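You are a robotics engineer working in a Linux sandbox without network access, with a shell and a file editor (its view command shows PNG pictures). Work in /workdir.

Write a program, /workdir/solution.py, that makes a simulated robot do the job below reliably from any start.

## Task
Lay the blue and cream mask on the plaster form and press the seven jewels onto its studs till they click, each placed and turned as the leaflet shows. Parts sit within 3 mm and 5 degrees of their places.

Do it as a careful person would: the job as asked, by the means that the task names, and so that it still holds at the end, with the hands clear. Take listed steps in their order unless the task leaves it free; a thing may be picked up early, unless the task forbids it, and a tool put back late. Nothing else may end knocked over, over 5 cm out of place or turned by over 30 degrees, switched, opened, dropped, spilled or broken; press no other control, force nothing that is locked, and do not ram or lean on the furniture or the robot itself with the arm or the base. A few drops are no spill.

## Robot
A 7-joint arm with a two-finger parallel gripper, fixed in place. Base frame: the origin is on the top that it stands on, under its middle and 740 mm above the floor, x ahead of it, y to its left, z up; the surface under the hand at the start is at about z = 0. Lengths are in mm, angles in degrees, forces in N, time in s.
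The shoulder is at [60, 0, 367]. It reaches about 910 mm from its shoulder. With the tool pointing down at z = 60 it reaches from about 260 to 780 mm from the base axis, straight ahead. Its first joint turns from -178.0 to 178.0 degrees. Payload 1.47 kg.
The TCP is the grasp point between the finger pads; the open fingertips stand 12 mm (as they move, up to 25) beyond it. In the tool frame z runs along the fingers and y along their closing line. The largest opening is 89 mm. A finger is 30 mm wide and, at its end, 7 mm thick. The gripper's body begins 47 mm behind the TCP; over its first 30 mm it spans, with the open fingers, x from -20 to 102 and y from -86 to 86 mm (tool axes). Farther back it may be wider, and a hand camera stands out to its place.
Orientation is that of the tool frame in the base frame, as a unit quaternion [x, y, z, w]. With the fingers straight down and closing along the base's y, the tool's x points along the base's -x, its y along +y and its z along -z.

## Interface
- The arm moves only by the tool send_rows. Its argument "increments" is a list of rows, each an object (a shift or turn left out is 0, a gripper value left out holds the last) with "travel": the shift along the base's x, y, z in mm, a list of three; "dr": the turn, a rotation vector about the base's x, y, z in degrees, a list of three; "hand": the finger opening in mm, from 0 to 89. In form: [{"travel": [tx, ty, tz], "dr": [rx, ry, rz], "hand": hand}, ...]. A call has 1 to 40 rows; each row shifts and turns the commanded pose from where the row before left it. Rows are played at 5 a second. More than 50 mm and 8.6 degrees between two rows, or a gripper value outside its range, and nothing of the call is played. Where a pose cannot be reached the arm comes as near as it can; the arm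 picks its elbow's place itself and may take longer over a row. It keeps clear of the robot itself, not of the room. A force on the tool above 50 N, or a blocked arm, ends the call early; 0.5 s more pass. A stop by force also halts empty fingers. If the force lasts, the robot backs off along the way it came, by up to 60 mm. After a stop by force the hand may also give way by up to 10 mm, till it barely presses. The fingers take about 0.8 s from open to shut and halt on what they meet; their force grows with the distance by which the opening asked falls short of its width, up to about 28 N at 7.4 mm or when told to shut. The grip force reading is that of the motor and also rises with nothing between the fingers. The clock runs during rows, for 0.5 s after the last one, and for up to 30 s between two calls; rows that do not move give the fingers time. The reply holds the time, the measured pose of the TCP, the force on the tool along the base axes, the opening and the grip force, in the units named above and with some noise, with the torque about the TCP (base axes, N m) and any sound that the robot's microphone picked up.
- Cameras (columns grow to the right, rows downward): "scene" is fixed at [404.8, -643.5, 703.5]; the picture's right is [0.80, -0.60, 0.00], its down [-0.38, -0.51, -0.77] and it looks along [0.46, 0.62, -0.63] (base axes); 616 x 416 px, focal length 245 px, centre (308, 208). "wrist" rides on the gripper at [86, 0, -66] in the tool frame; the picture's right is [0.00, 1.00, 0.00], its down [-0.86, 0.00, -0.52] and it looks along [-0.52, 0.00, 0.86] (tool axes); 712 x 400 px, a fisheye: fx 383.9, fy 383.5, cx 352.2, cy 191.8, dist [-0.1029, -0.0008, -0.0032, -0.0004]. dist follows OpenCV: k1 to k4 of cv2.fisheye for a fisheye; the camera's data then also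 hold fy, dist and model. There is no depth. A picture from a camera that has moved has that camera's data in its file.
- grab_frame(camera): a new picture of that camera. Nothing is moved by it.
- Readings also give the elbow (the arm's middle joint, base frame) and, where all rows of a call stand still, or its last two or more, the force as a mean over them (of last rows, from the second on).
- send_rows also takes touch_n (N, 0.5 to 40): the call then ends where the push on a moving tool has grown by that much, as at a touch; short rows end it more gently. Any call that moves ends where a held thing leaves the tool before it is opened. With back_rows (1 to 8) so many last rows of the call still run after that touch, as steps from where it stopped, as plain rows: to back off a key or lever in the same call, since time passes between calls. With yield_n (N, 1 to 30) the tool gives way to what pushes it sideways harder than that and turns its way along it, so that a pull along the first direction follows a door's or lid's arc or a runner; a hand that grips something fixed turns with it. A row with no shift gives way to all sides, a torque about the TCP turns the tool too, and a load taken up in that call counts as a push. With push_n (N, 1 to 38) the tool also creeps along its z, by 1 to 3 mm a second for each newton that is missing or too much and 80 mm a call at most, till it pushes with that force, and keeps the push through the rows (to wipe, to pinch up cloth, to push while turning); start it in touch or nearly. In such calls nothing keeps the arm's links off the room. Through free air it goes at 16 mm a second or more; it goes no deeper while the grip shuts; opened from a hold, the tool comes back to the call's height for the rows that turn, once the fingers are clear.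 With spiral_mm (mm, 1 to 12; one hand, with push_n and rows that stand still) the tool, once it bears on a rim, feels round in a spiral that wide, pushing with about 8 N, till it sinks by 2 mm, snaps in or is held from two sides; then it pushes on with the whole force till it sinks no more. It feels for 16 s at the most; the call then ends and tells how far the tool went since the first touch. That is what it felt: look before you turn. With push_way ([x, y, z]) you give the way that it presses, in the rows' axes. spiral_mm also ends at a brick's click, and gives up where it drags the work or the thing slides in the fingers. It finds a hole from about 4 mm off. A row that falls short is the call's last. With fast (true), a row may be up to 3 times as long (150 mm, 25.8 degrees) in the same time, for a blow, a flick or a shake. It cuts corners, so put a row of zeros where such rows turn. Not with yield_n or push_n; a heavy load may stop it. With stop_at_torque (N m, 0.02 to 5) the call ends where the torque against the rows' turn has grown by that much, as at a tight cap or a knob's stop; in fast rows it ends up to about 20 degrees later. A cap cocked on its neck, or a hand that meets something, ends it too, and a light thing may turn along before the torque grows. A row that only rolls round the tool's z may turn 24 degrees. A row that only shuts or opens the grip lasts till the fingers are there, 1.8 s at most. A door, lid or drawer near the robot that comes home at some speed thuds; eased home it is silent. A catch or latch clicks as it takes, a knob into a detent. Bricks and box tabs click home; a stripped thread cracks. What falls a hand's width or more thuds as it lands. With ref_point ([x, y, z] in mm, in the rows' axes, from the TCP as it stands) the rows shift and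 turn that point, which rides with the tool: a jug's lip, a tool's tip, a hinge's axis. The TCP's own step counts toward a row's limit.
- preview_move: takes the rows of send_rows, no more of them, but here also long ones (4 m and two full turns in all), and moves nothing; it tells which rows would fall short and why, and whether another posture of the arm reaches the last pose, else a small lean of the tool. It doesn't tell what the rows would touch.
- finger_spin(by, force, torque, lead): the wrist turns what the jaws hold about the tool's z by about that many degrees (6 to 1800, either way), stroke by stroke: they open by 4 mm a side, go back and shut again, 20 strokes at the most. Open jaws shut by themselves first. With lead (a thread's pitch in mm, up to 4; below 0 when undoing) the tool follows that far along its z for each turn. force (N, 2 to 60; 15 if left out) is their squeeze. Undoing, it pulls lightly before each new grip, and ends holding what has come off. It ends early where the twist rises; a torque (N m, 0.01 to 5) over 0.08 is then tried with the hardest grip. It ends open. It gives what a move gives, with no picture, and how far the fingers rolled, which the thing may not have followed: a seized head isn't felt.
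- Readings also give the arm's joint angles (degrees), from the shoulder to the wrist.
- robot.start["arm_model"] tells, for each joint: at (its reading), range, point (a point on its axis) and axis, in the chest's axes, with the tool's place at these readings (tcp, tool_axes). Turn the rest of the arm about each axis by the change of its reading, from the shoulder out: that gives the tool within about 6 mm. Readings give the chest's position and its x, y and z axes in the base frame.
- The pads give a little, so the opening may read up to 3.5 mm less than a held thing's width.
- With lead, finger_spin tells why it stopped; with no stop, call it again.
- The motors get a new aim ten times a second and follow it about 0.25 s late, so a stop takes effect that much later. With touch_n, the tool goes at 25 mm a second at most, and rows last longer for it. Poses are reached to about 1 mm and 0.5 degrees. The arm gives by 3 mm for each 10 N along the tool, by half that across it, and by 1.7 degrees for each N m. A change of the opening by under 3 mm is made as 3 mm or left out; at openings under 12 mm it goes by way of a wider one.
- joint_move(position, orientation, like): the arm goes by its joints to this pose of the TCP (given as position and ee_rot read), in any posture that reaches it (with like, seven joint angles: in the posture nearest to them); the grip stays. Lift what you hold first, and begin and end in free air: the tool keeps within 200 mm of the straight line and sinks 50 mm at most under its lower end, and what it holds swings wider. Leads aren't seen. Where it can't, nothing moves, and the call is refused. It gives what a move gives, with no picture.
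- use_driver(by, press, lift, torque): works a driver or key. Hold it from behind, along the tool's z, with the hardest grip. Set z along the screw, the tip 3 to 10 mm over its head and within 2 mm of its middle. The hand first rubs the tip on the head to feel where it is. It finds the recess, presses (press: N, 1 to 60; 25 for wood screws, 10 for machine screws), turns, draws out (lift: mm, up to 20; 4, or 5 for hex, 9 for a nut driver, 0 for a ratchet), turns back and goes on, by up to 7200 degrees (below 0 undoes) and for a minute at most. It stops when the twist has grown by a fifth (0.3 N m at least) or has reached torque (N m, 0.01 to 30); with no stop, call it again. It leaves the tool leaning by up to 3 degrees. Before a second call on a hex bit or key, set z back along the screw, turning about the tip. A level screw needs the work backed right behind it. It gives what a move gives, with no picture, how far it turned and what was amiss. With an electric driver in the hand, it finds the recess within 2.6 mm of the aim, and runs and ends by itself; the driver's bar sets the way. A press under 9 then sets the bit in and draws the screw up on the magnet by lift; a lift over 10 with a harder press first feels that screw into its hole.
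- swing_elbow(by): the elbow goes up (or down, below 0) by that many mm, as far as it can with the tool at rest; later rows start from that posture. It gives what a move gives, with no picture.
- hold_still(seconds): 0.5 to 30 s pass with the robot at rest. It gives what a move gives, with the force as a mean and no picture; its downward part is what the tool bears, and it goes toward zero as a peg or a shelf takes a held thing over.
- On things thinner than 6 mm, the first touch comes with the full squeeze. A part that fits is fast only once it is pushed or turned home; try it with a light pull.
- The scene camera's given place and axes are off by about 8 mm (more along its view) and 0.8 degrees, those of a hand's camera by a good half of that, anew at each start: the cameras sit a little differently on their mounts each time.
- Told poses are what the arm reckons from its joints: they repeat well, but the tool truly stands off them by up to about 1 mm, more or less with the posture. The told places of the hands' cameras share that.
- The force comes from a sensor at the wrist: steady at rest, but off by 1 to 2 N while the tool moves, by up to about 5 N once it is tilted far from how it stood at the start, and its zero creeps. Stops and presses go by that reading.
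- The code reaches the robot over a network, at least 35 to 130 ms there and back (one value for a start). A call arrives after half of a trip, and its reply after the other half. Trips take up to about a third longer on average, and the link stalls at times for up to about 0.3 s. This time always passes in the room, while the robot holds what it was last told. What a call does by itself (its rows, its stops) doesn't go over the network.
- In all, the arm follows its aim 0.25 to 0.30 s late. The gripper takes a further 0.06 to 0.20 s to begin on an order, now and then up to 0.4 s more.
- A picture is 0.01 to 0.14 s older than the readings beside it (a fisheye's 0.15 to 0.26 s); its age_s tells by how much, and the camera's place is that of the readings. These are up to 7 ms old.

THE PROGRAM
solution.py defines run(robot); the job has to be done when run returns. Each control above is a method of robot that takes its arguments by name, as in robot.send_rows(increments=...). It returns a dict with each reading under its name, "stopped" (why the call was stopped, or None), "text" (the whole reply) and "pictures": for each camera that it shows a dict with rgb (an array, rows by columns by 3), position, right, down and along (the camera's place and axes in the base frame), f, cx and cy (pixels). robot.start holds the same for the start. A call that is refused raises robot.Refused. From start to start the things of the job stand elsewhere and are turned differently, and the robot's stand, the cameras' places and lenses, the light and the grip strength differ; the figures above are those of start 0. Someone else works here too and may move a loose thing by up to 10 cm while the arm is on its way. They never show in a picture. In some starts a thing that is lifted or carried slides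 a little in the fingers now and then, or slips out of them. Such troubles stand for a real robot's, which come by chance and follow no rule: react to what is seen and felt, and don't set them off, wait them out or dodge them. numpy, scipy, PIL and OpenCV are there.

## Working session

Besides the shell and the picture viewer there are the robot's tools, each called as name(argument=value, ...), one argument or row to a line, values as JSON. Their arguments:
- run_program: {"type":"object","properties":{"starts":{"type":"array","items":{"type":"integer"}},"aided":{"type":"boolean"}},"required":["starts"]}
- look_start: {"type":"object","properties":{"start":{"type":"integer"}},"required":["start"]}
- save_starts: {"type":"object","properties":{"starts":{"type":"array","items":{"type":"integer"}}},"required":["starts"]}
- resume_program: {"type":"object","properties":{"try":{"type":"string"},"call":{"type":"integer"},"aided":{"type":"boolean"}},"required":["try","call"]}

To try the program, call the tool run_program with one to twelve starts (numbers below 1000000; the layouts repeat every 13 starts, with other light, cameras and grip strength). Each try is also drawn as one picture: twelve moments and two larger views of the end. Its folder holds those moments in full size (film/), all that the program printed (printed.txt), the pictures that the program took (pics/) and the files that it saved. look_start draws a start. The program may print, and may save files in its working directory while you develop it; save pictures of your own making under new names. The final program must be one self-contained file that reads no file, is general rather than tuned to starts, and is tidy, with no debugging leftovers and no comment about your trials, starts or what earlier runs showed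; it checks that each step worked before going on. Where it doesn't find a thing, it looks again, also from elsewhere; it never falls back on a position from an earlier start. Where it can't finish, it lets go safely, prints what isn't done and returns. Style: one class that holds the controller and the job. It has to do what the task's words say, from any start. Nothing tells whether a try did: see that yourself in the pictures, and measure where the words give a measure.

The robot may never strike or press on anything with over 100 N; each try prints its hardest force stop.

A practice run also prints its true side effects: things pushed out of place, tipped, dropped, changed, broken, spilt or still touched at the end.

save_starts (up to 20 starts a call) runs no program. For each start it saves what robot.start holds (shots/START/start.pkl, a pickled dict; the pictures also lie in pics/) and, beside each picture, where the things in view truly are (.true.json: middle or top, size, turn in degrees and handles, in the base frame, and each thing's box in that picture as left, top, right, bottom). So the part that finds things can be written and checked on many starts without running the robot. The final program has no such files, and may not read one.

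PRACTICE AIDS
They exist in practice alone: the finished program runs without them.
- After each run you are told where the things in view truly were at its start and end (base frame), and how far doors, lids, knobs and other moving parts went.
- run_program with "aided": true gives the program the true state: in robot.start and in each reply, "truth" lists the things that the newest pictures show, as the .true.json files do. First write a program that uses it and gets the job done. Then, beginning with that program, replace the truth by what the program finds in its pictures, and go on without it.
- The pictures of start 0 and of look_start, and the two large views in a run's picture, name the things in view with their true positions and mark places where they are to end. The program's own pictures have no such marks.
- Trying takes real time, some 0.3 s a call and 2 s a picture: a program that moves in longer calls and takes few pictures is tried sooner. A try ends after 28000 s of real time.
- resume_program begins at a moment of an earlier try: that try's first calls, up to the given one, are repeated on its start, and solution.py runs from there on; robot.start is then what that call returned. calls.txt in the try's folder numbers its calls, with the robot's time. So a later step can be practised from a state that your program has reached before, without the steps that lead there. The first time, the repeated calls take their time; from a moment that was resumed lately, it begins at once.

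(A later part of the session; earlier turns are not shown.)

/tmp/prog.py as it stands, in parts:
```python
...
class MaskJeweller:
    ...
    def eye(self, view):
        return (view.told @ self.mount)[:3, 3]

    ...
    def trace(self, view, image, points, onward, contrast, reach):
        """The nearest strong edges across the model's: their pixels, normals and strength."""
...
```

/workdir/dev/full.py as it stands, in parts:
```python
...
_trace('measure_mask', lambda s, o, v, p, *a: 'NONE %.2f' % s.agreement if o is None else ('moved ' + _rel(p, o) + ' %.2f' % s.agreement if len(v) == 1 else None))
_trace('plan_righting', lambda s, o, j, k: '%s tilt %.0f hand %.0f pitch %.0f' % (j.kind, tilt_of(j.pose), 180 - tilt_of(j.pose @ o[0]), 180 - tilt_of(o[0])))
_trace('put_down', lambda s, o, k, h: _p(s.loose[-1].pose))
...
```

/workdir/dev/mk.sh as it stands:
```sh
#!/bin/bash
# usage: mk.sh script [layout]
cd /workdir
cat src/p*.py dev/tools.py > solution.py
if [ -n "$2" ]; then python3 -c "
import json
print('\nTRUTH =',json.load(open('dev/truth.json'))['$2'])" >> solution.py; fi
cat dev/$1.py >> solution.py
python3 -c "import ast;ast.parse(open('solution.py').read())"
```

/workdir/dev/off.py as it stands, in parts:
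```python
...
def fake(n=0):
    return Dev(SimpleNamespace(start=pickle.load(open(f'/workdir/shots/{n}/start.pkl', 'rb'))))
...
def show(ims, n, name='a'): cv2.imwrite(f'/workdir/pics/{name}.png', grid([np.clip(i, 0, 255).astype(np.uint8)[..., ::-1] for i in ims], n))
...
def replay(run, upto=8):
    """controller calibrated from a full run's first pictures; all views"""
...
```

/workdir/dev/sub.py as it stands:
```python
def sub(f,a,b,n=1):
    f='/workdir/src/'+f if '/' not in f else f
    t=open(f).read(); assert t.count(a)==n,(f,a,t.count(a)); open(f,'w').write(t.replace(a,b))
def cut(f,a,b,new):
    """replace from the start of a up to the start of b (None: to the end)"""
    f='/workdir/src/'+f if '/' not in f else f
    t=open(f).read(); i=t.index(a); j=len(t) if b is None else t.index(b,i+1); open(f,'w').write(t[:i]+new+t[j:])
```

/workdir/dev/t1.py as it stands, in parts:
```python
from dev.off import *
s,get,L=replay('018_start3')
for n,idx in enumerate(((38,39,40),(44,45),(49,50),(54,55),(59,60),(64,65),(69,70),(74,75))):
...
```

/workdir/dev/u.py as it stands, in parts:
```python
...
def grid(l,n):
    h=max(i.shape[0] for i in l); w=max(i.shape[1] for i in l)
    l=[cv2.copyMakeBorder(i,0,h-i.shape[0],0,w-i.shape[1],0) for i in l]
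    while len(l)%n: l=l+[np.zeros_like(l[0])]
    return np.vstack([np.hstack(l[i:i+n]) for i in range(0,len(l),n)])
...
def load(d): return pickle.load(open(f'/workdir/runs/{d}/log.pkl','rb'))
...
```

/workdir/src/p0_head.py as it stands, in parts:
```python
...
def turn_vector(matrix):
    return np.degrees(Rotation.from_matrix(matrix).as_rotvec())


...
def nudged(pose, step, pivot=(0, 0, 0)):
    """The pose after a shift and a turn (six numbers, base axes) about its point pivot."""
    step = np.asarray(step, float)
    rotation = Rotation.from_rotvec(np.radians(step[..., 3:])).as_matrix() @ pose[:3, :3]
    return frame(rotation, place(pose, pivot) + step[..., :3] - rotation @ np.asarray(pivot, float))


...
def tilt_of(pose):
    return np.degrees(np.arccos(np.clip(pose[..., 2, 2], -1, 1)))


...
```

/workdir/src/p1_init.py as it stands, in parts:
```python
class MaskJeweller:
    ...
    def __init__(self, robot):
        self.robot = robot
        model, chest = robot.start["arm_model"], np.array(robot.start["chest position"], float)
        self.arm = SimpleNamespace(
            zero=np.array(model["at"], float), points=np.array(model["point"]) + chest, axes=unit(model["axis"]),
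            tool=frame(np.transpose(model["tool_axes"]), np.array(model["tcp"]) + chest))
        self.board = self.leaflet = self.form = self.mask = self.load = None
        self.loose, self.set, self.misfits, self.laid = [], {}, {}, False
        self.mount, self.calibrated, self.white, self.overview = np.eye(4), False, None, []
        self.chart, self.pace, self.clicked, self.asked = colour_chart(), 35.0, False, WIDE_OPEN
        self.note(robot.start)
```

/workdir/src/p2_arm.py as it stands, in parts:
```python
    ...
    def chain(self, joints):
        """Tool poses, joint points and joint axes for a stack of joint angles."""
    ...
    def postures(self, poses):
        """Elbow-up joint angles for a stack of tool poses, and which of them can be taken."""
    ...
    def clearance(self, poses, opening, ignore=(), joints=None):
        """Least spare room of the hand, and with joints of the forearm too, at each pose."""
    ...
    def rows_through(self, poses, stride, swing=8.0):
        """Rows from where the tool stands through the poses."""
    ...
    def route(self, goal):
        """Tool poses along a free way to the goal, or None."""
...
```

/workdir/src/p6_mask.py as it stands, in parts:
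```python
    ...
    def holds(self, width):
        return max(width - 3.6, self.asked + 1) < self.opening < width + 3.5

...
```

```bash
cd /workdir && grep -v straighten runs/020_start0/trace.txt | cut -c1-150 | tail -n +49; echo == 8;  grep -v straighten runs/020_start8/trace.txt | cut -c1-150 | sed 's/; the commanded.*//' 
```

```text
[337|66] put_down [388.  386.1   9. ] yaw 0.0 tilt 0.0
[346|69] identify red [362.2 363.1  20.1] yaw -36.7 tilt 122.5 share 0.76 views 3{red te [368 362  16] y-32 t126}
[346|69] plan_righting red tilt 122 hand 9 pitch 120
[361|70] take False want 28.5 got 40.8
[361|70] take_jewel FAILED
[372|73] identify red [374.5 366.4  22.1] yaw -13.9 tilt 177.5 share 0.76 views 3{red te [374 364  16] y-15 t180}
[372|73] plan_righting red tilt 178 hand 61 pitch 120
[384|74] take True want 21.0 got 21.2
[392|74] put_down [384.3 382.9   9. ] yaw 0.0 tilt 0.0
[401|77] identify red [383.6 381.9  22. ] yaw -31.9 tilt 179.1 share 0.82 views 3{red te [383 380  16] y-32 t180}
[401|77] plan_righting red tilt 179 hand 39 pitch 140
[411|78] take True want 20.9 got 20.8
[417|78] put_down [383.  240.6   9. ] yaw 0.0 tilt 0.0
[426|81] identify red [381.4 238.2  21.9] yaw -174.4 tilt 178.7 share 0.82 views 3{red te [382 242  16] y-174 t180}
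[426|81] plan_righting red tilt 179 hand 40 pitch 140
[436|82] take True want 21.0 got 21.2
[442|82] put_down [382.9 241.6   9. ] yaw 0.0 tilt 0.0
== 8
[24|8] find_form [427.9 -43.3  10.1] yaw 120.8 tilt 0.5{plaste [429 -44  37] y121 t0}
[35|11] identify purple [ 403.6 -183.7    5.1] yaw -26.3 tilt 32.9 share 0.67 views 3{purple [ 402 -187   11] y8 t38}
[44|14] identify purple [ 564.7 -141.1    8.7] yaw -0.5 tilt 0.7 share 0.65 views 3{purple [ 565 -141   16] y22 t0}
[55|17] identify orange [ 634.  -230.7    8.2] yaw -6.3 tilt 0.4 share 0.68 views 3{orange [ 635 -231   16] y-97 t0}
[64|20] identify red [ 710.3 -301.8    8.8] yaw -141.3 tilt 0.6 share 0.63 views 3{red te [ 713 -304   16] y-141 t0}
[73|23] identify green [ 585.6 -402.8    7.6] yaw 108.0 tilt 91.3 share 0.79 views 3{green  [ 593 -401    8] y109 t90}
[84|26] identify orange [ 518.5 -334.6   10. ] yaw -163.6 tilt 114.6 share 0.82 views 3{orange [ 518 -329    8] y18 t122}
[93|29] identify green [ 753.9 -128.4   11. ] yaw 115.4 tilt 128.9 share 0.81 views 3{green  [ 759 -125    8] y-64 t130}
[103|32] find_mask [266.  104.    9.2] yaw -37.6 tilt 0.2{blue a [267 103  32] y-37 t0} 0.95
[103|32] plan_mask 0 78 6
[106|33] measure_mask moved [ 1.2 -0.3 -0. ] [-0.1  0.1 -0. ] 0.80
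[113|33] take True want 77.5 got 76.4
[120|34] measure_mask moved [ 2.1 -0.3 -0. ] [-0.8  0.1 -0.2] 0.69
[128|34] carry_mask form agreement 0.52
[139|37] find_mask [426.2 -44.1  22.9] yaw 120.7 tilt 0.1{blue a [427 -45  46] y121 t0} 0.93
[139|37] follow_form rel seat [ 0.3  0.5 -0.7] [-0.3  0.2  0. ]
[151|38] take True want 20.9 got 20.8
[160|40] measure_mask moved [-0.1 -0.1  0.1] [-0. -0. -0.] 0.80
[160|40] slide 0.4 [ 5.8  1.1 21.4] y-103 t0 > [ 5.1  1.5 21.9] y-103 t0
[169] press True [-0.6 -0.8 -2.1] F[ 0. -1.  2.] -> [-0.3 -1.  -0.8] F[ 0. -2.  4.] [ 0.1 -0.   0.2] click at 19
[183|43] find_mask [425.9 -44.1  22.8] yaw 120.8 tilt 0.1{blue a [427 -45  46] y121 t0} 0.95
[183|43] follow_form rel seat [ 0.   0.7 -0.9] [0.4 0.  0.1]
[183|43] inspect 0:0.3/1.2 least share 0.59
[183|43] plan_righting green tilt 91 hand 21 pitch 70
[195|44] take True want 27.8 got 27.6
[201|44] put_down [ 519.  -233.1    9. ] yaw 0.0 tilt 0.0
[210|47] identify green [ 521.4 -234.3   19.4] yaw 68.3 tilt 121.4 share 0.76 views 3{green  [ 527 -237   17] y67 t124}
[210|47] plan_righting green tilt 121 hand 32 pitch 90
[220|48] take True want 28.0 got 27.6
[226|48] put_down [ 519.8 -233.4    9. ] yaw 0.0 tilt 0.0
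[235|51] identify green [ 519.3 -231.8   19.2] yaw 63.0 tilt 120.4 share 0.75 views 3{green  [ 525 -235   17] y61 t124}
[235|51] plan_righting green tilt 120 hand 41 pitch 80
[245|52] take True want 27.8 got 27.2
[251|52] put_down [ 519.1 -233.5    9. ] yaw 0.0 tilt 0.0
[260|55] identify green [ 518.2 -231.7   19.1] yaw 68.7 tilt 118.3 share 0.75 views 3{green  [ 524 -235   17] y65 t118}
[260|55] plan_righting green tilt 118 hand 39 pitch 80
[273|56] take False want 27.8 got 38.4
[273|56] take_jewel FAILED
[282|59] identify green [ 525.6 -236.5   22.3] yaw -81.5 tilt 174.7 share 0.81 views 3{green  [ 527 -237   16] y99 t171}
[282|59] plan_righting green tilt 129 hand 21 pitch 150
[292|60] take True want 27.0 got 26.4
[295|60] play stopped: stopped in row 5: the held thing left the tool
[298|60] put_down [357.5 169.7   9. ] yaw 0.0 tilt 0.0
[309|63] identify green [337.5 174.4  16.7] yaw 73.6 tilt 92.1 share 0.83 views 3{green  [345 172  17] y-106 t90}
[309|63] plan_righting green tilt 92 hand 4 pitch 90
[317|64] take True want 28.0 got 27.2
[323|64] put_down [324.7 195.6   9. ] yaw 0.0 tilt 0.0
[332|67] identify green [352.7 218.8  16.9] yaw 130.4 tilt 95.7 share 0.83 views 3{green  [348 214  17] y-49 t90}
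[332|67] plan_righting green tilt 96 hand 26 pitch 70
[342|68] take True want 27.8 got 25.2
[343|68] play stopped: stopped in row 5: the force on the tool passed its limit at 50 N (the readings are from after the stop)
[346|68] put_down [352.3 218.3   9. ] yaw 0.0 tilt 0.0
[357|71] identify green [340.7 225.2  19.2] yaw -30.6 tilt 118.1 share 0.75 views 3{green  [338 220  17] y-28 t118}
[357|71] plan_righting green tilt 118 hand 19 pitch 100
[372|72] take False want 27.8 got 40.4
[372|72] take_jewel FAILED
[383|75] identify green [337.4 234.2  16.5] yaw -22.5 tilt 91.3 share 0.87 views 3{green  [336 227  17] y-23 t90}
[383|75] plan_righting green tilt 91 hand 22 pitch 70
[393|76] take True want 27.8 got 27.6
[399|76] put_down [326.6 187.9   9. ] yaw 0.0 tilt 0.0
[408|79] identify green [328.8 190.2  19.4] yaw 126.9 tilt 122.0 share 0.74 views 3{green  [334 193  17] y129 t124}
[408|79] plan_righting green tilt 122 hand 32 pitch 90
[418|80] take True want 27.8 got 27.6
[424|80] put_down [328.3 188.6   9. ] yaw 0.0 tilt 0.0
[433|83] identify green [323.7 189.1  19.1] yaw -52.0 tilt 117.8 share 0.73 views 3{green  [329 192  17] y128 t118}
[433|83] plan_righting green tilt 118 hand 9 pitch 110
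[446|84] take False want 27.0 got 39.6
[446|84] take_jewel FAILED
[455|87] identify green [327.6 185.7  19.4] yaw -37.8 tilt 119.4 share 0.71 views 3{green  [332 189  17] y145 t118}
[455|87] plan_righting green tilt 119 hand 29 pitch 90
[465|88] take True want 27.0 got 26.4
[471|88] put_down [327.  188.8   9. ] yaw 0.0 tilt 0.0
```

```bash
cd /workdir && grep -v straighten runs/020_start5/trace.txt | cut -c1-170 | sed 's/; the commanded.*//' | head -50
```

```text
[25|8] find_form [302.8 231.   10.3] yaw -76.3 tilt 0.2{plaste [302 231  37] y-77 t0}
[34|11] identify green [189.1 184.9   8.8] yaw 147.8 tilt 0.8 share 0.68 views 3{green  [187 185  16] y144 t0}
[45|14] identify purple [402.9 287.8   9.1] yaw 0.8 tilt 1.9 share 0.64 views 3{purple [402 288  16] y36 t0}
[54|17] identify orange [507.  350.1   8.5] yaw 34.9 tilt 0.1 share 0.70 views 3{orange [506 350  16] y-145 t0}
[63|20] identify orange [589.7 360.6   8.4] yaw 74.7 tilt 0.2 share 0.74 views 3{orange [589 361  16] y-106 t0}
[72|23] identify red [673.4 295.1  11.5] yaw -110.4 tilt 79.6 share -0.53 views 3
[81|26] identify purple [555.1 258.2   9.1] yaw 0.6 tilt 2.4 share 0.62 views 3{purple [554 258  16] y-50 t0}
[90|29] identify green [435.9 163.1   7.5] yaw 63.2 tilt 39.9 share 0.74 views 3{green  [435 159  13] y59 t38}
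[99|32] find_mask [ 14.9 276.3   9.4] yaw 6.2 tilt 0.2{blue a [ 14 276  32] y6 t0} 0.95
[99|32] plan_mask 25 5 1
[104|33] measure_mask moved [-0.1  0.1  0.1] [-0. -0. -0.] 0.96
[111|33] take True want 5.0 got 4.8
[112|33] play stopped: stopped in row 4: the held thing left the tool
[115|33] carry_mask form agreement -1.00
[126|36] find_mask [ 14.9 276.4   9.5] yaw 6.1 tilt 0.1{blue a [ 14 276  32] y6 t0} 0.96
[126|36] plan_mask 25 5 1
[133|37] measure_mask moved [-0.3 -0.3  0.1] [-0.  -0.  -0.1] 0.96
[140|37] take True want 5.0 got 4.8
[141|37] play stopped: stopped in row 4: the held thing left the tool
[144|37] carry_mask form agreement -1.00
[155|40] find_mask [ 14.9 276.1   9.7] yaw 5.4 tilt 0.2{blue a [ 14 276  32] y5 t0} 0.96
[155|40] plan_mask 25 5 1
[160|41] measure_mask moved [-0. -0.  0.] [-0.  -0.1 -0.1] 0.94
[167|41] take True want 5.0 got 4.8
[168|41] play stopped: stopped in row 5: the held thing left the tool
[171|41] carry_mask form agreement -1.00
[182|44] find_mask [ 14.4 278.9   9.4] yaw 0.2 tilt 0.2{blue a [ 13 279  32] y0 t0} 0.95
[182|44] plan_mask 25 5 1
[187|45] measure_mask moved [ 0.  -0.1  0.1] [-0.  -0.1 -0.1] 0.93
[197|45] take False want 5.0 got 16.1
[197|45] carry_mask form agreement -1.00
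[208|48] find_mask [ 11.8 284.2   9.7] yaw 0.3 tilt 0.2{blue a [ 11 284  32] y0 t0} 0.95
[208|48] plan_mask 25 5 1
[213|49] measure_mask moved [-0.3  0.2  0. ] [ 0.1  0.  -0. ] 0.98
[223|49] take False want 5.0 got 16.1
[223|49] carry_mask form agreement -1.00
[234|52] find_mask [ 12.1 284.4   9.4] yaw 0.2 tilt 0.1{blue a [ 11 284  32] y0 t0} 0.96
[234|52] plan_mask 25 5 1
[239|53] measure_mask moved [-0.2 -0.2  0. ] [0. 0. 0.] 0.98
[249|53] take False want 5.0 got 16.1
[249|53] carry_mask form agreement -1.00
[260|56] find_mask [  5.1 290.3   9.4] yaw 0.9 tilt 0.1{blue a [  4 290  32] y1 t0} 0.91
[260|56] plan_mask 25 5 1
[265|57] measure_mask moved [-0.2 -0.5  0.1] [ 0.   0.  -0.1] 0.89
[272|57] take True want 5.0 got 4.8
[279|58] measure_mask moved [-0.6  1.8  0.4] [ 0.3  0.1 -0.2] 0.81
[287|58] carry_mask form agreement 0.72
```

```bash
cd /workdir
dev/py - <<'EOF'
from dev.off import *
s,get,L=replay('020_start1')
for i in range(46,50):
    v=get(i); l=L[i]; print(i,l['name'],l['t'],l['tool'][:3,3].round(),'tilt %.0f'%tilt_of(l['tool']),l['joints'].round(),l['opening'], s.clearance(l['tool'][None],l['opening'],joints=l['joints'][None]))
    print('   piv',s.chain(l['joints'][None])[1][0][3:].round().tolist())
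show([get(i).rgb for i in (47,48)]+[replay('020_start8')[1](i).rgb for i in (67,68)],2)
EOF
sed -n 179,190p runs/020_start1/calls.txt; sed -n 340,346p runs/020_start8/calls.txt; ls runs/020_start1/film
```

```text
46 look_round 325.3 [ 89. 278. 374.] tilt 155 [ 91. -66.  -5. 164.  -8.  57.   6.] 32.8 [82.72]
   piv [[68.0, -245.0, 536.0], [79.0, 104.0, 565.0], [79.0, 104.0, 565.0], [82.0, 214.0, 509.0]]
47 look_round 336.2 [735.   2.  79.] tilt 149 [   4.   72.  -30.   52.   61.   79. -126.] 32.8 [21.65]
   piv [[354.0, -4.0, 413.0], [679.0, -91.0, 313.0], [679.0, -91.0, 313.0], [740.0, -75.0, 207.0]]
48 look_round 342.1 [746.  34.  90.] tilt 176 [ 24.  77. -53.  51.  56.  76.  10.] 32.8 [33.96]
   piv [[344.0, 83.0, 404.0], [687.0, 48.0, 341.0], [687.0, 48.0, 341.0], [755.0, 29.0, 239.0]]
49 look_round 353.3 [740.  31.  88.] tilt 176 [ 35.  79. -67.  65.  74.  74.  90.] 32.8 [31.8]
   piv [[327.0, 127.0, 401.0], [663.0, 49.0, 334.0], [663.0, 49.0, 334.0], [734.0, 21.0, 237.0]]
179 335.1 s send_rows
180 336.2 s hold_still
181 336.3 s grab_frame
182 340.9 s send_rows
183 342.1 s hold_still
184 342.1 s grab_frame
185 347.8 s send_rows
186 352.2 s send_rows
187 353.3 s hold_still
188 353.4 s grab_frame
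189 357.8 s send_rows
190 360.9 s joint_move
340 615.3 s send_rows
341 616.5 s send_rows
342 617.6 s hold_still
343 619.1 s send_rows
344 621.6 s send_rows
345 622.9 s hold_still
346 624.5 s send_rows
00_0s.png
01_30s.png
02_73s.png
03_100s.png
04_128s.png
05_187s.png
06_234s.png
07_335s.png
08_422s.png
09_524s.png
10_718s.png
11_781s.png
```

View /workdir/pics/a.png

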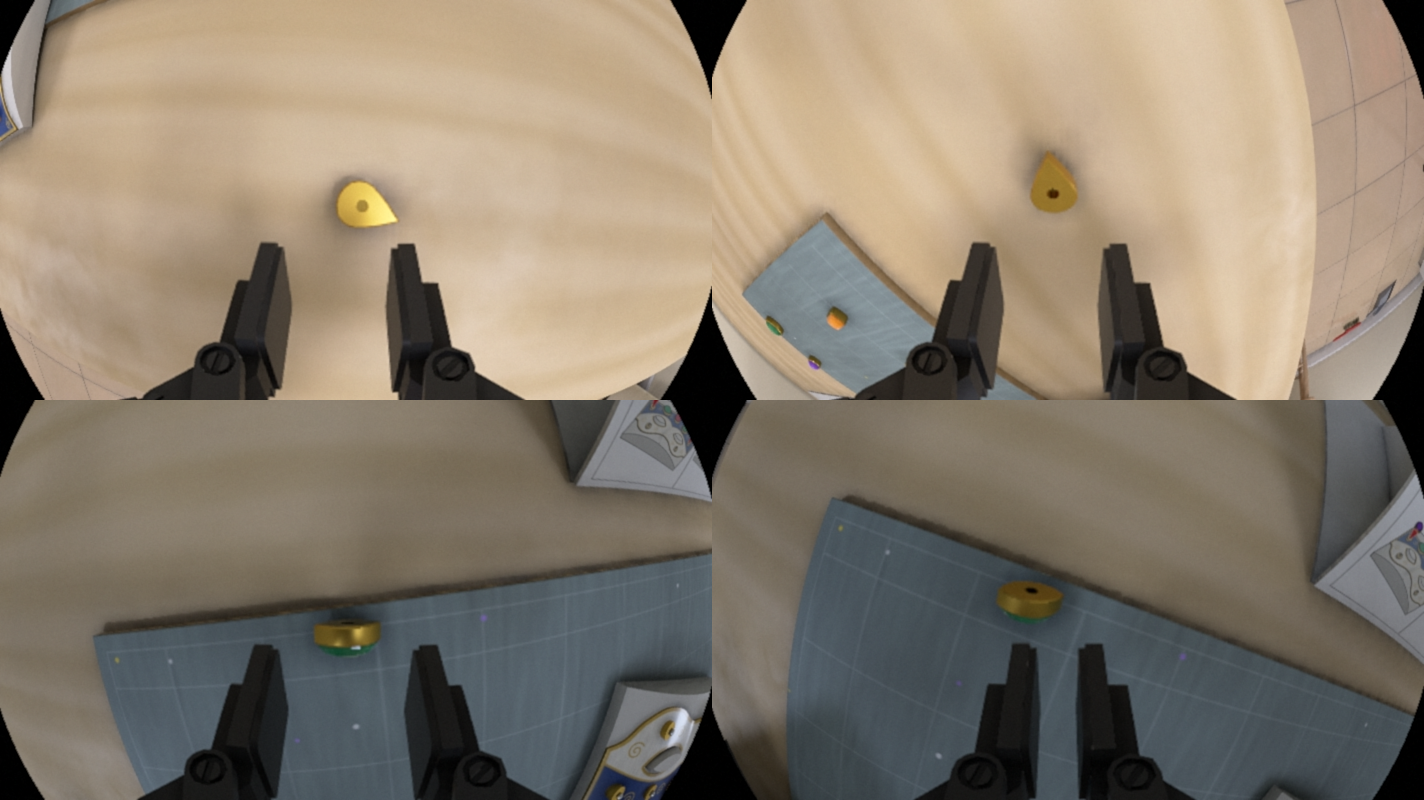

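```bash
cd /workdir && cat > dev/y2.py <<'EOF'


def run(robot):
    r = robot.start
    print(r['text'][:900])
    for c in ('scene', 'wrist'):
        o = robot.grab_frame(camera=c)
        print([(t['name'][:6], t['centre'], t['tilt']) for t in o['truth'] if np.linalg.norm(np.subtract(t['centre'], r['position'])) < 120])
EOF
dev/mk.sh y2
```

```text
(no output)
```

resume_program(
  try="020_start1",
  call=185,
  aided=true,
)

```text
start 1: the program ran to its end; ended at 348 s after 2 calls; force stops 0; side effects: jw mask is still touched; picture: runs/021_start1/film.png
truly, at the start (base frame, mm): plaster face form middle [425.0, 155.0, 36.0], turned -79.0 degrees; blue and cream mask middle [145.0, 315.0, 32.0], turned -174.0 degrees; red teardrop jewel middle [710.0, 171.0, 16.0], turned 150.0 degrees; green pointed jewel middle [635.0, 229.0, 16.0], turned -34.0 degrees; green pointed jewel middle [722.0, 403.0, 16.0], turned -168.0 degrees; purple round jewel middle [653.0, 406.0, 16.0], turned 177.0 degrees; purple round jewel middle [426.0, 292.0, 16.0], turned -39.0 degrees; orange square jewel middle [712.0, 251.0, 16.0], turned -78.0 degrees; orange square jewel middle [517.0, 268.0, 16.0], turned 127.0 degrees; jewel leaflet middle [333.0, 569.0, 133.0], turned -1.0 degrees; jewel project board middle [380.0, 289.0, 5.0], turned 2.0 degrees
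truly, at the end (base frame, mm): plaster face form middle [425.0, 158.0, 37.0], turned -79.0 degrees; blue and cream mask middle [427.0, 158.0, 46.0], turned -79.0 degrees; red teardrop jewel middle [745.0, 36.0, 7.0], turned 71.0 degrees; green pointed jewel middle [635.0, 229.0, 16.0], turned -34.0 degrees; green pointed jewel middle [722.0, 403.0, 16.0], turned -168.0 degrees; purple round jewel middle [653.0, 406.0, 16.0], turned 177.0 degrees; purple round jewel middle [426.0, 292.0, 16.0], turned -39.0 degrees; orange square jewel middle [712.0, 251.0, 16.0], turned -78.0 degrees; orange square jewel middle [517.0, 268.0, 16.0], turned 127.0 degrees; jewel project board middle [380.0, 289.0, 5.0], turned 2.0 degrees
time: 347.8
position: [684.3, 69.5, 69.5]
ee_rot: [0.813, -0.202, 0.532, 0.127]
contact_force: [-0.6, 0.0, -0.5]
ft_torque: [-0.01, -0.08, 0.01]
gripper_width: 32.8
gripper_force: 0.1
joint angles: [63.6, 83.7, -42.6, 103.7, 68.6, -25.7, 20.2]
elbow: [223.0, 249.1, 361.1]
joints allow a turn about the tool's z of: [250.0, -360.0]
the wrist leant on something, up to 33 N
chest position: [0.0, -0.1, 367.0]
chest axes: [[1.0, 0.0, 0.0002], [0.0, 1.0, 0.0001], [-0.0002, -0.0001, 1.0]]
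stops so far: 1
stopped in row 24: the arm was blocked (hand on something outside); the commanded pose is now the measured one
[('red te', [745.0, 36.0, 7.0], 180)]
[('red te', [745.0, 36.0, 7.0], 180)]
```

resume_program(
  try="020_start8",
  call=343,
  aided=true,
)

```text
start 8: the program ran to its end; ended at 619 s after 2 calls; force stops 1, the hardest at 50 N; side effects: jw navette2 is still touched; picture: runs/022_start8/film.png
truly, at the start (base frame, mm): plaster face form middle [429.0, -44.0, 37.0], turned 121.0 degrees; blue and cream mask middle [267.0, 103.0, 32.0], turned -37.0 degrees; red teardrop jewel middle [713.0, -304.0, 16.0], turned -141.0 degrees; green pointed jewel middle [593.0, -401.0, 8.0], turned 109.0 degrees; green pointed jewel middle [759.0, -125.0, 8.0], turned -64.0 degrees; purple round jewel middle [402.0, -187.0, 11.0], turned 8.0 degrees; purple round jewel middle [565.0, -141.0, 16.0], turned 22.0 degrees; orange square jewel middle [635.0, -231.0, 16.0], turned -97.0 degrees; orange square jewel middle [518.0, -329.0, 8.0], turned 18.0 degrees
truly, at the end (base frame, mm): plaster face form middle [429.0, -44.0, 37.0], turned 121.0 degrees; blue and cream mask middle [427.0, -45.0, 46.0], turned 121.0 degrees; red teardrop jewel middle [405.0, -58.0, 67.0], turned 122.0 degrees; green pointed jewel middle [527.0, -237.0, 16.0], turned 99.0 degrees; purple round jewel middle [402.0, -187.0, 11.0], turned 8.0 degrees; purple round jewel middle [565.0, -141.0, 16.0], turned 22.0 degrees; orange square jewel middle [635.0, -231.0, 16.0], turned -97.0 degrees; orange square jewel middle [518.0, -329.0, 8.0], turned 18.0 degrees; jewel project board middle [460.0, -51.0, 5.0], turned -43.0 degrees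; jewel leaflet middle [705.0, 96.0, 133.0], turned -43.0 degrees
time: 619.1
position: [349.1, 217.0, 63.5]
ee_rot: [0.914, 0.338, 0.215, -0.057]
contact_force: [-2.4, -0.8, 11.2]
ft_torque: [-0.1, 0.13, -0.03]
gripper_width: 0.0
gripper_force: 22.2
joint angles: [107.2, 35.5, -53.1, 149.7, 137.7, 22.4, -111.7]
elbow: [42.1, 199.0, 587.2]
joints allow a turn about the tool's z of: [350.0, -20.0]
chest position: [0.1, -0.1, 367.1]
chest axes: [[1.0, 0.0, 0.0001], [0.0, 1.0, 0.0001], [-0.0001, -0.0001, 1.0]]
stops so far: 1, the hardest at 50 N
stopped in row 5: the force on the tool passed its limit at 50 N (the readings are from after the stop); the commanded pose is now the measured one
[('green ', [350.0, 214.0, 23.0], 87)]
[]
```

```bash
cd /workdir
cat > dev/k1.py <<'EOF'
from dev.off import *
s=fake(1)
print(s.robot.start['arm_model'])
J=np.array([[63.6,83.7,-42.6,103.7,68.6,-25.7,20.2]])
T,P,A=s.chain(J); print(T[0,:3,3],P[0].round(),A[0].round(2))
pairs=[]
for run in ('020_start0','020_start1','020_start8','020_start5','018_start3'):
    s,get,L=replay(run)
    calls=[l.split() for l in open(f'runs/{run}/calls.txt')]
    for i in range(9,len(L)):
        a,b=L[i-1],L[i]
        between=[c[3] for c in calls if a['t']+.2<float(c[1])<b['t']-.01]
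        if between not in (['send_rows'],['send_rows','hold_still']): continue
        for k,x in b['state'].items(): setattr(s,k,x)
        if isinstance(s.set,list): s.set={}
        s.tool,s.opening,s.joints=a['tool'],a['opening'],a['joints']
        path=s.route(b['tool'])
        if path is None: continue
        rows=s.rows_through(path,s.pace+2,8.4); poses=[a['tool']]
        for r in rows: poses.append(nudged(poses[-1],r['travel']+r['dr']))
        pairs.append((run,a['joints'],b['joints'],np.array(poses)))
print(len(pairs)); pickle.dump(pairs,open('dev/cache/pairs.pkl','wb'))
EOF
dev/py dev/k1.py
```

```text
{'at': [66.52, -9.43, 6.12, 121.62, 1.07, 67.76, -107.82], 'range': [[-175.0, 175.0], [-116.0, 118.0], [-175.0, 175.0], [-3.0, 181.0], [-175.0, 175.0], [-95.0, 178.0], [-175.0, 175.0]], 'point': [[60.0, 0.0, 0.0], [60.0, 0.0, 0.0], [40.9, -44.0, 289.1], [56.3, 5.4, 297.6], [161.1, 335.5, 239.7], [161.1, 335.5, 239.7], [184.4, 407.9, 142.8]], 'axis': [[0.0, 0.0, 1.0], [-0.9172, 0.3985, 0.0], [-0.0653, -0.1503, 0.9865], [-0.9538, 0.2998, -0.0175], [0.2838, 0.8811, -0.3784], [-0.9518, 0.3066, -0.0001], [0.0001, 0.0, -1.0]], 'slides': [False, False, False, False, False, False, False], 'tcp': [184.4, 407.9, -7.0], 'tool_axes': [[-1.0, 0.0005, -0.0001], [0.0005, 1.0, 0.0], [0.0001, 0.0, -1.0]]}
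[684.11  68.89  69.41] [[ 60.  -0. 367.]
 [ 60.  -0. 367.]
 [190. 261. 399.]
 [223. 249. 361.]
 [446. 163. 103.]
 [446. 163. 103.]
 [562. 132. 130.]] [[ 0.    0.    1.  ]
 [-0.9   0.44  0.  ]
 [ 0.44  0.89  0.11]
 [-0.63  0.39 -0.67]
 [ 0.52 -0.43 -0.74]
 [ 0.31  0.9  -0.31]
 [ 0.81 -0.42 -0.4 ]]
226
```

```bash
cd /workdir && ls runs/021_start1 runs/021_start1/film runs/021_start1/pics; dev/py -c "
from dev.u import *
import glob
f=sorted(glob.glob('runs/021_start1/film/*.png'))[-1]
a=cv2.imread(f); print(a.shape)
b=cv2.imread(sorted(glob.glob('runs/021_start1/pics/*scene.png'))[-1])
cv2.imwrite('pics/a.png',grid([a,up(b,1.5)],2))"
```

```text
runs/021_start1:
calls.txt
film
film.png
pics
printed.txt
solution.py

runs/021_start1/film:
00_0s.png
01_21s.png
02_51s.png
03_73s.png
04_94s.png
05_111s.png
06_146s.png
07_175s.png
08_210s.png
09_247s.png
10_311s.png
11_348s.png

runs/021_start1/pics:
221_scene.json
221_scene.png
222_wrist.json
222_wrist.png
(400, 640, 3)
```

View /workdir/pics/a.png

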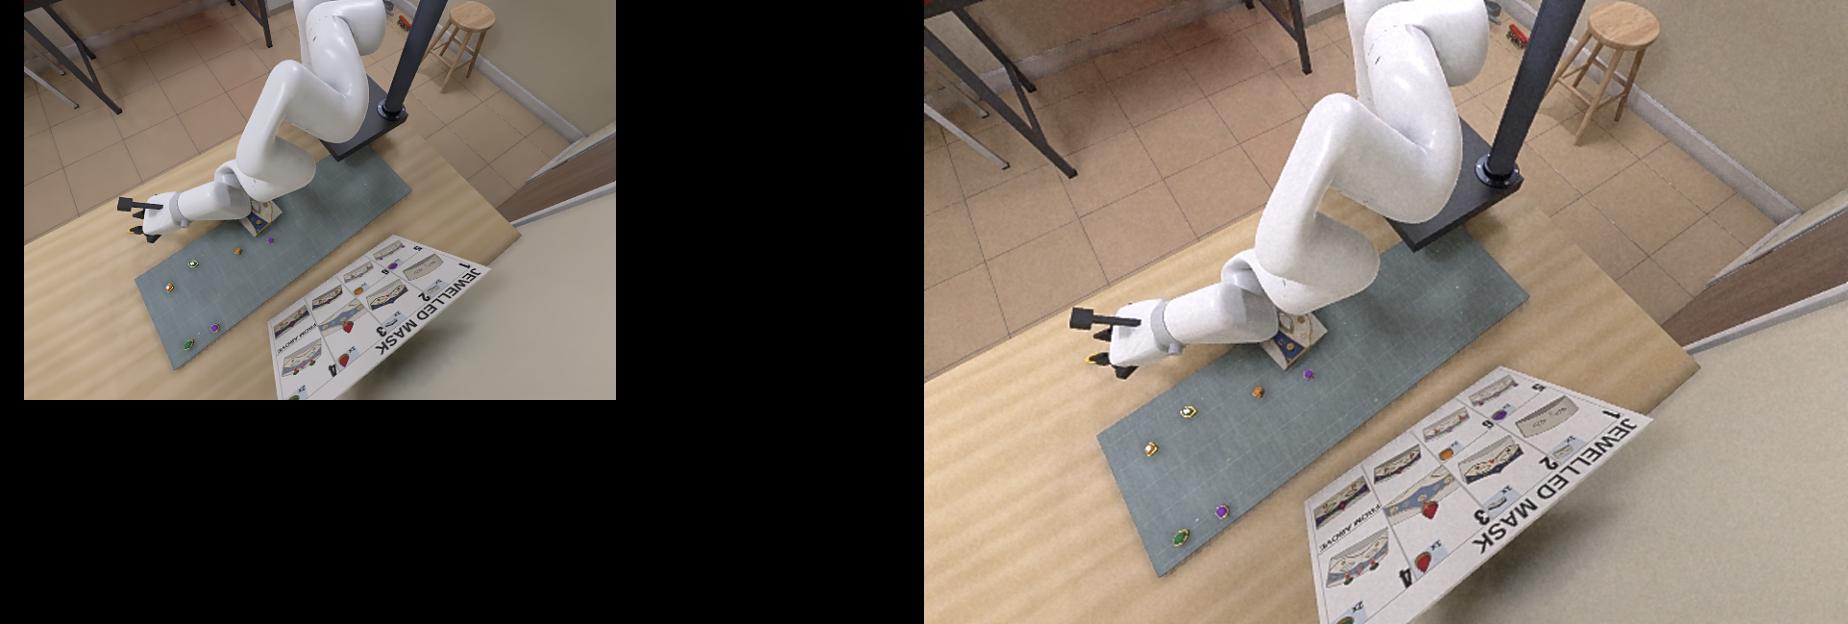

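```bash
cd /workdir && cat > dev/k2.py <<'EOF'
from dev.off import *
pairs=pickle.load(open('dev/cache/pairs.pkl','rb'))
S={}
def follow(s,j,poses,w,k,rest):
    j=j.copy()[None]
    for pose in poses[1:]:
        for it in range(3):
            tool,points,axes=s.chain(j)
            miss=np.r_[(pose[:3,3]-tool[0,:3,3])/300,np.radians(turn_vector(pose[:3,:3]@tool[0,:3,:3].T))]
            Jm=np.c_[np.cross(axes[0],tool[0,:3,3]-points[0])/300,axes[0]].T
            r=np.radians(rest-j[0])*k*(it==0)
            j=j+np.degrees(r+w*(Jm.T@np.linalg.solve((Jm*w)@Jm.T+1e-4*np.eye(6),miss-Jm@r)))
    return j[0]
def ev(w,k,rest=np.zeros(7),sub=1):
    E=[]
    for run,a,b,poses in pairs[::sub]:
        if run not in S: S[run]=fake(int(run.split('start')[1])%13)
        s=S[run]; p=follow(s,a,poses,np.array(w,float),np.array(k),rest)
        P=s.chain(np.array([p,b,s.postures(poses[-1:])[0][0]]))[1]
        E.append([np.linalg.norm(P[0,3]-P[1,3]),np.linalg.norm(P[0,5]-P[1,5]),np.linalg.norm(P[2,3]-P[1,3]),np.linalg.norm(P[2,5]-P[1,5])])
    E=np.array(E); return np.percentile(E,[50,90,100],axis=0).T.round()
print(ev(np.ones(7),np.zeros(7)).tolist())
for k in (0.01,0.03): print(k,ev(np.ones(7),k*np.ones(7),sub=3).tolist())
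for w in ([.5,.5,1,1,1,1,1],[1,1,.5,1,1,1,1],[1,1,1,1,2,2,2],[1,1,1,1,.5,.5,.5]): print(w,ev(w,np.zeros(7),sub=3).tolist())
EOF
dev/py dev/k2.py
```

```text
[[2.0, 6.0, 284.0], [1.0, 2.0, 108.0], [42.0, 124.0, 329.0], [15.0, 39.0, 141.0]]
0.01 [[6.0, 22.0, 71.0], [2.0, 8.0, 15.0], [48.0, 124.0, 329.0], [16.0, 37.0, 93.0]]
0.03 [[11.0, 48.0, 137.0], [4.0, 15.0, 28.0], [48.0, 124.0, 329.0], [16.0, 37.0, 93.0]]
[0.5, 0.5, 1, 1, 1, 1, 1] [[14.0, 40.0, 78.0], [5.0, 11.0, 71.0], [48.0, 124.0, 329.0], [16.0, 37.0, 93.0]]
[1, 1, 0.5, 1, 1, 1, 1] [[12.0, 30.0, 76.0], [4.0, 10.0, 42.0], [48.0, 124.0, 329.0], [16.0, 37.0, 93.0]]
[1, 1, 1, 1, 2, 2, 2] [[22.0, 56.0, 124.0], [7.0, 15.0, 88.0], [48.0, 124.0, 329.0], [16.0, 37.0, 93.0]]
[1, 1, 1, 1, 0.5, 0.5, 0.5] [[24.0, 67.0, 338.0], [8.0, 21.0, 98.0], [48.0, 124.0, 329.0], [16.0, 37.0, 93.0]]
```

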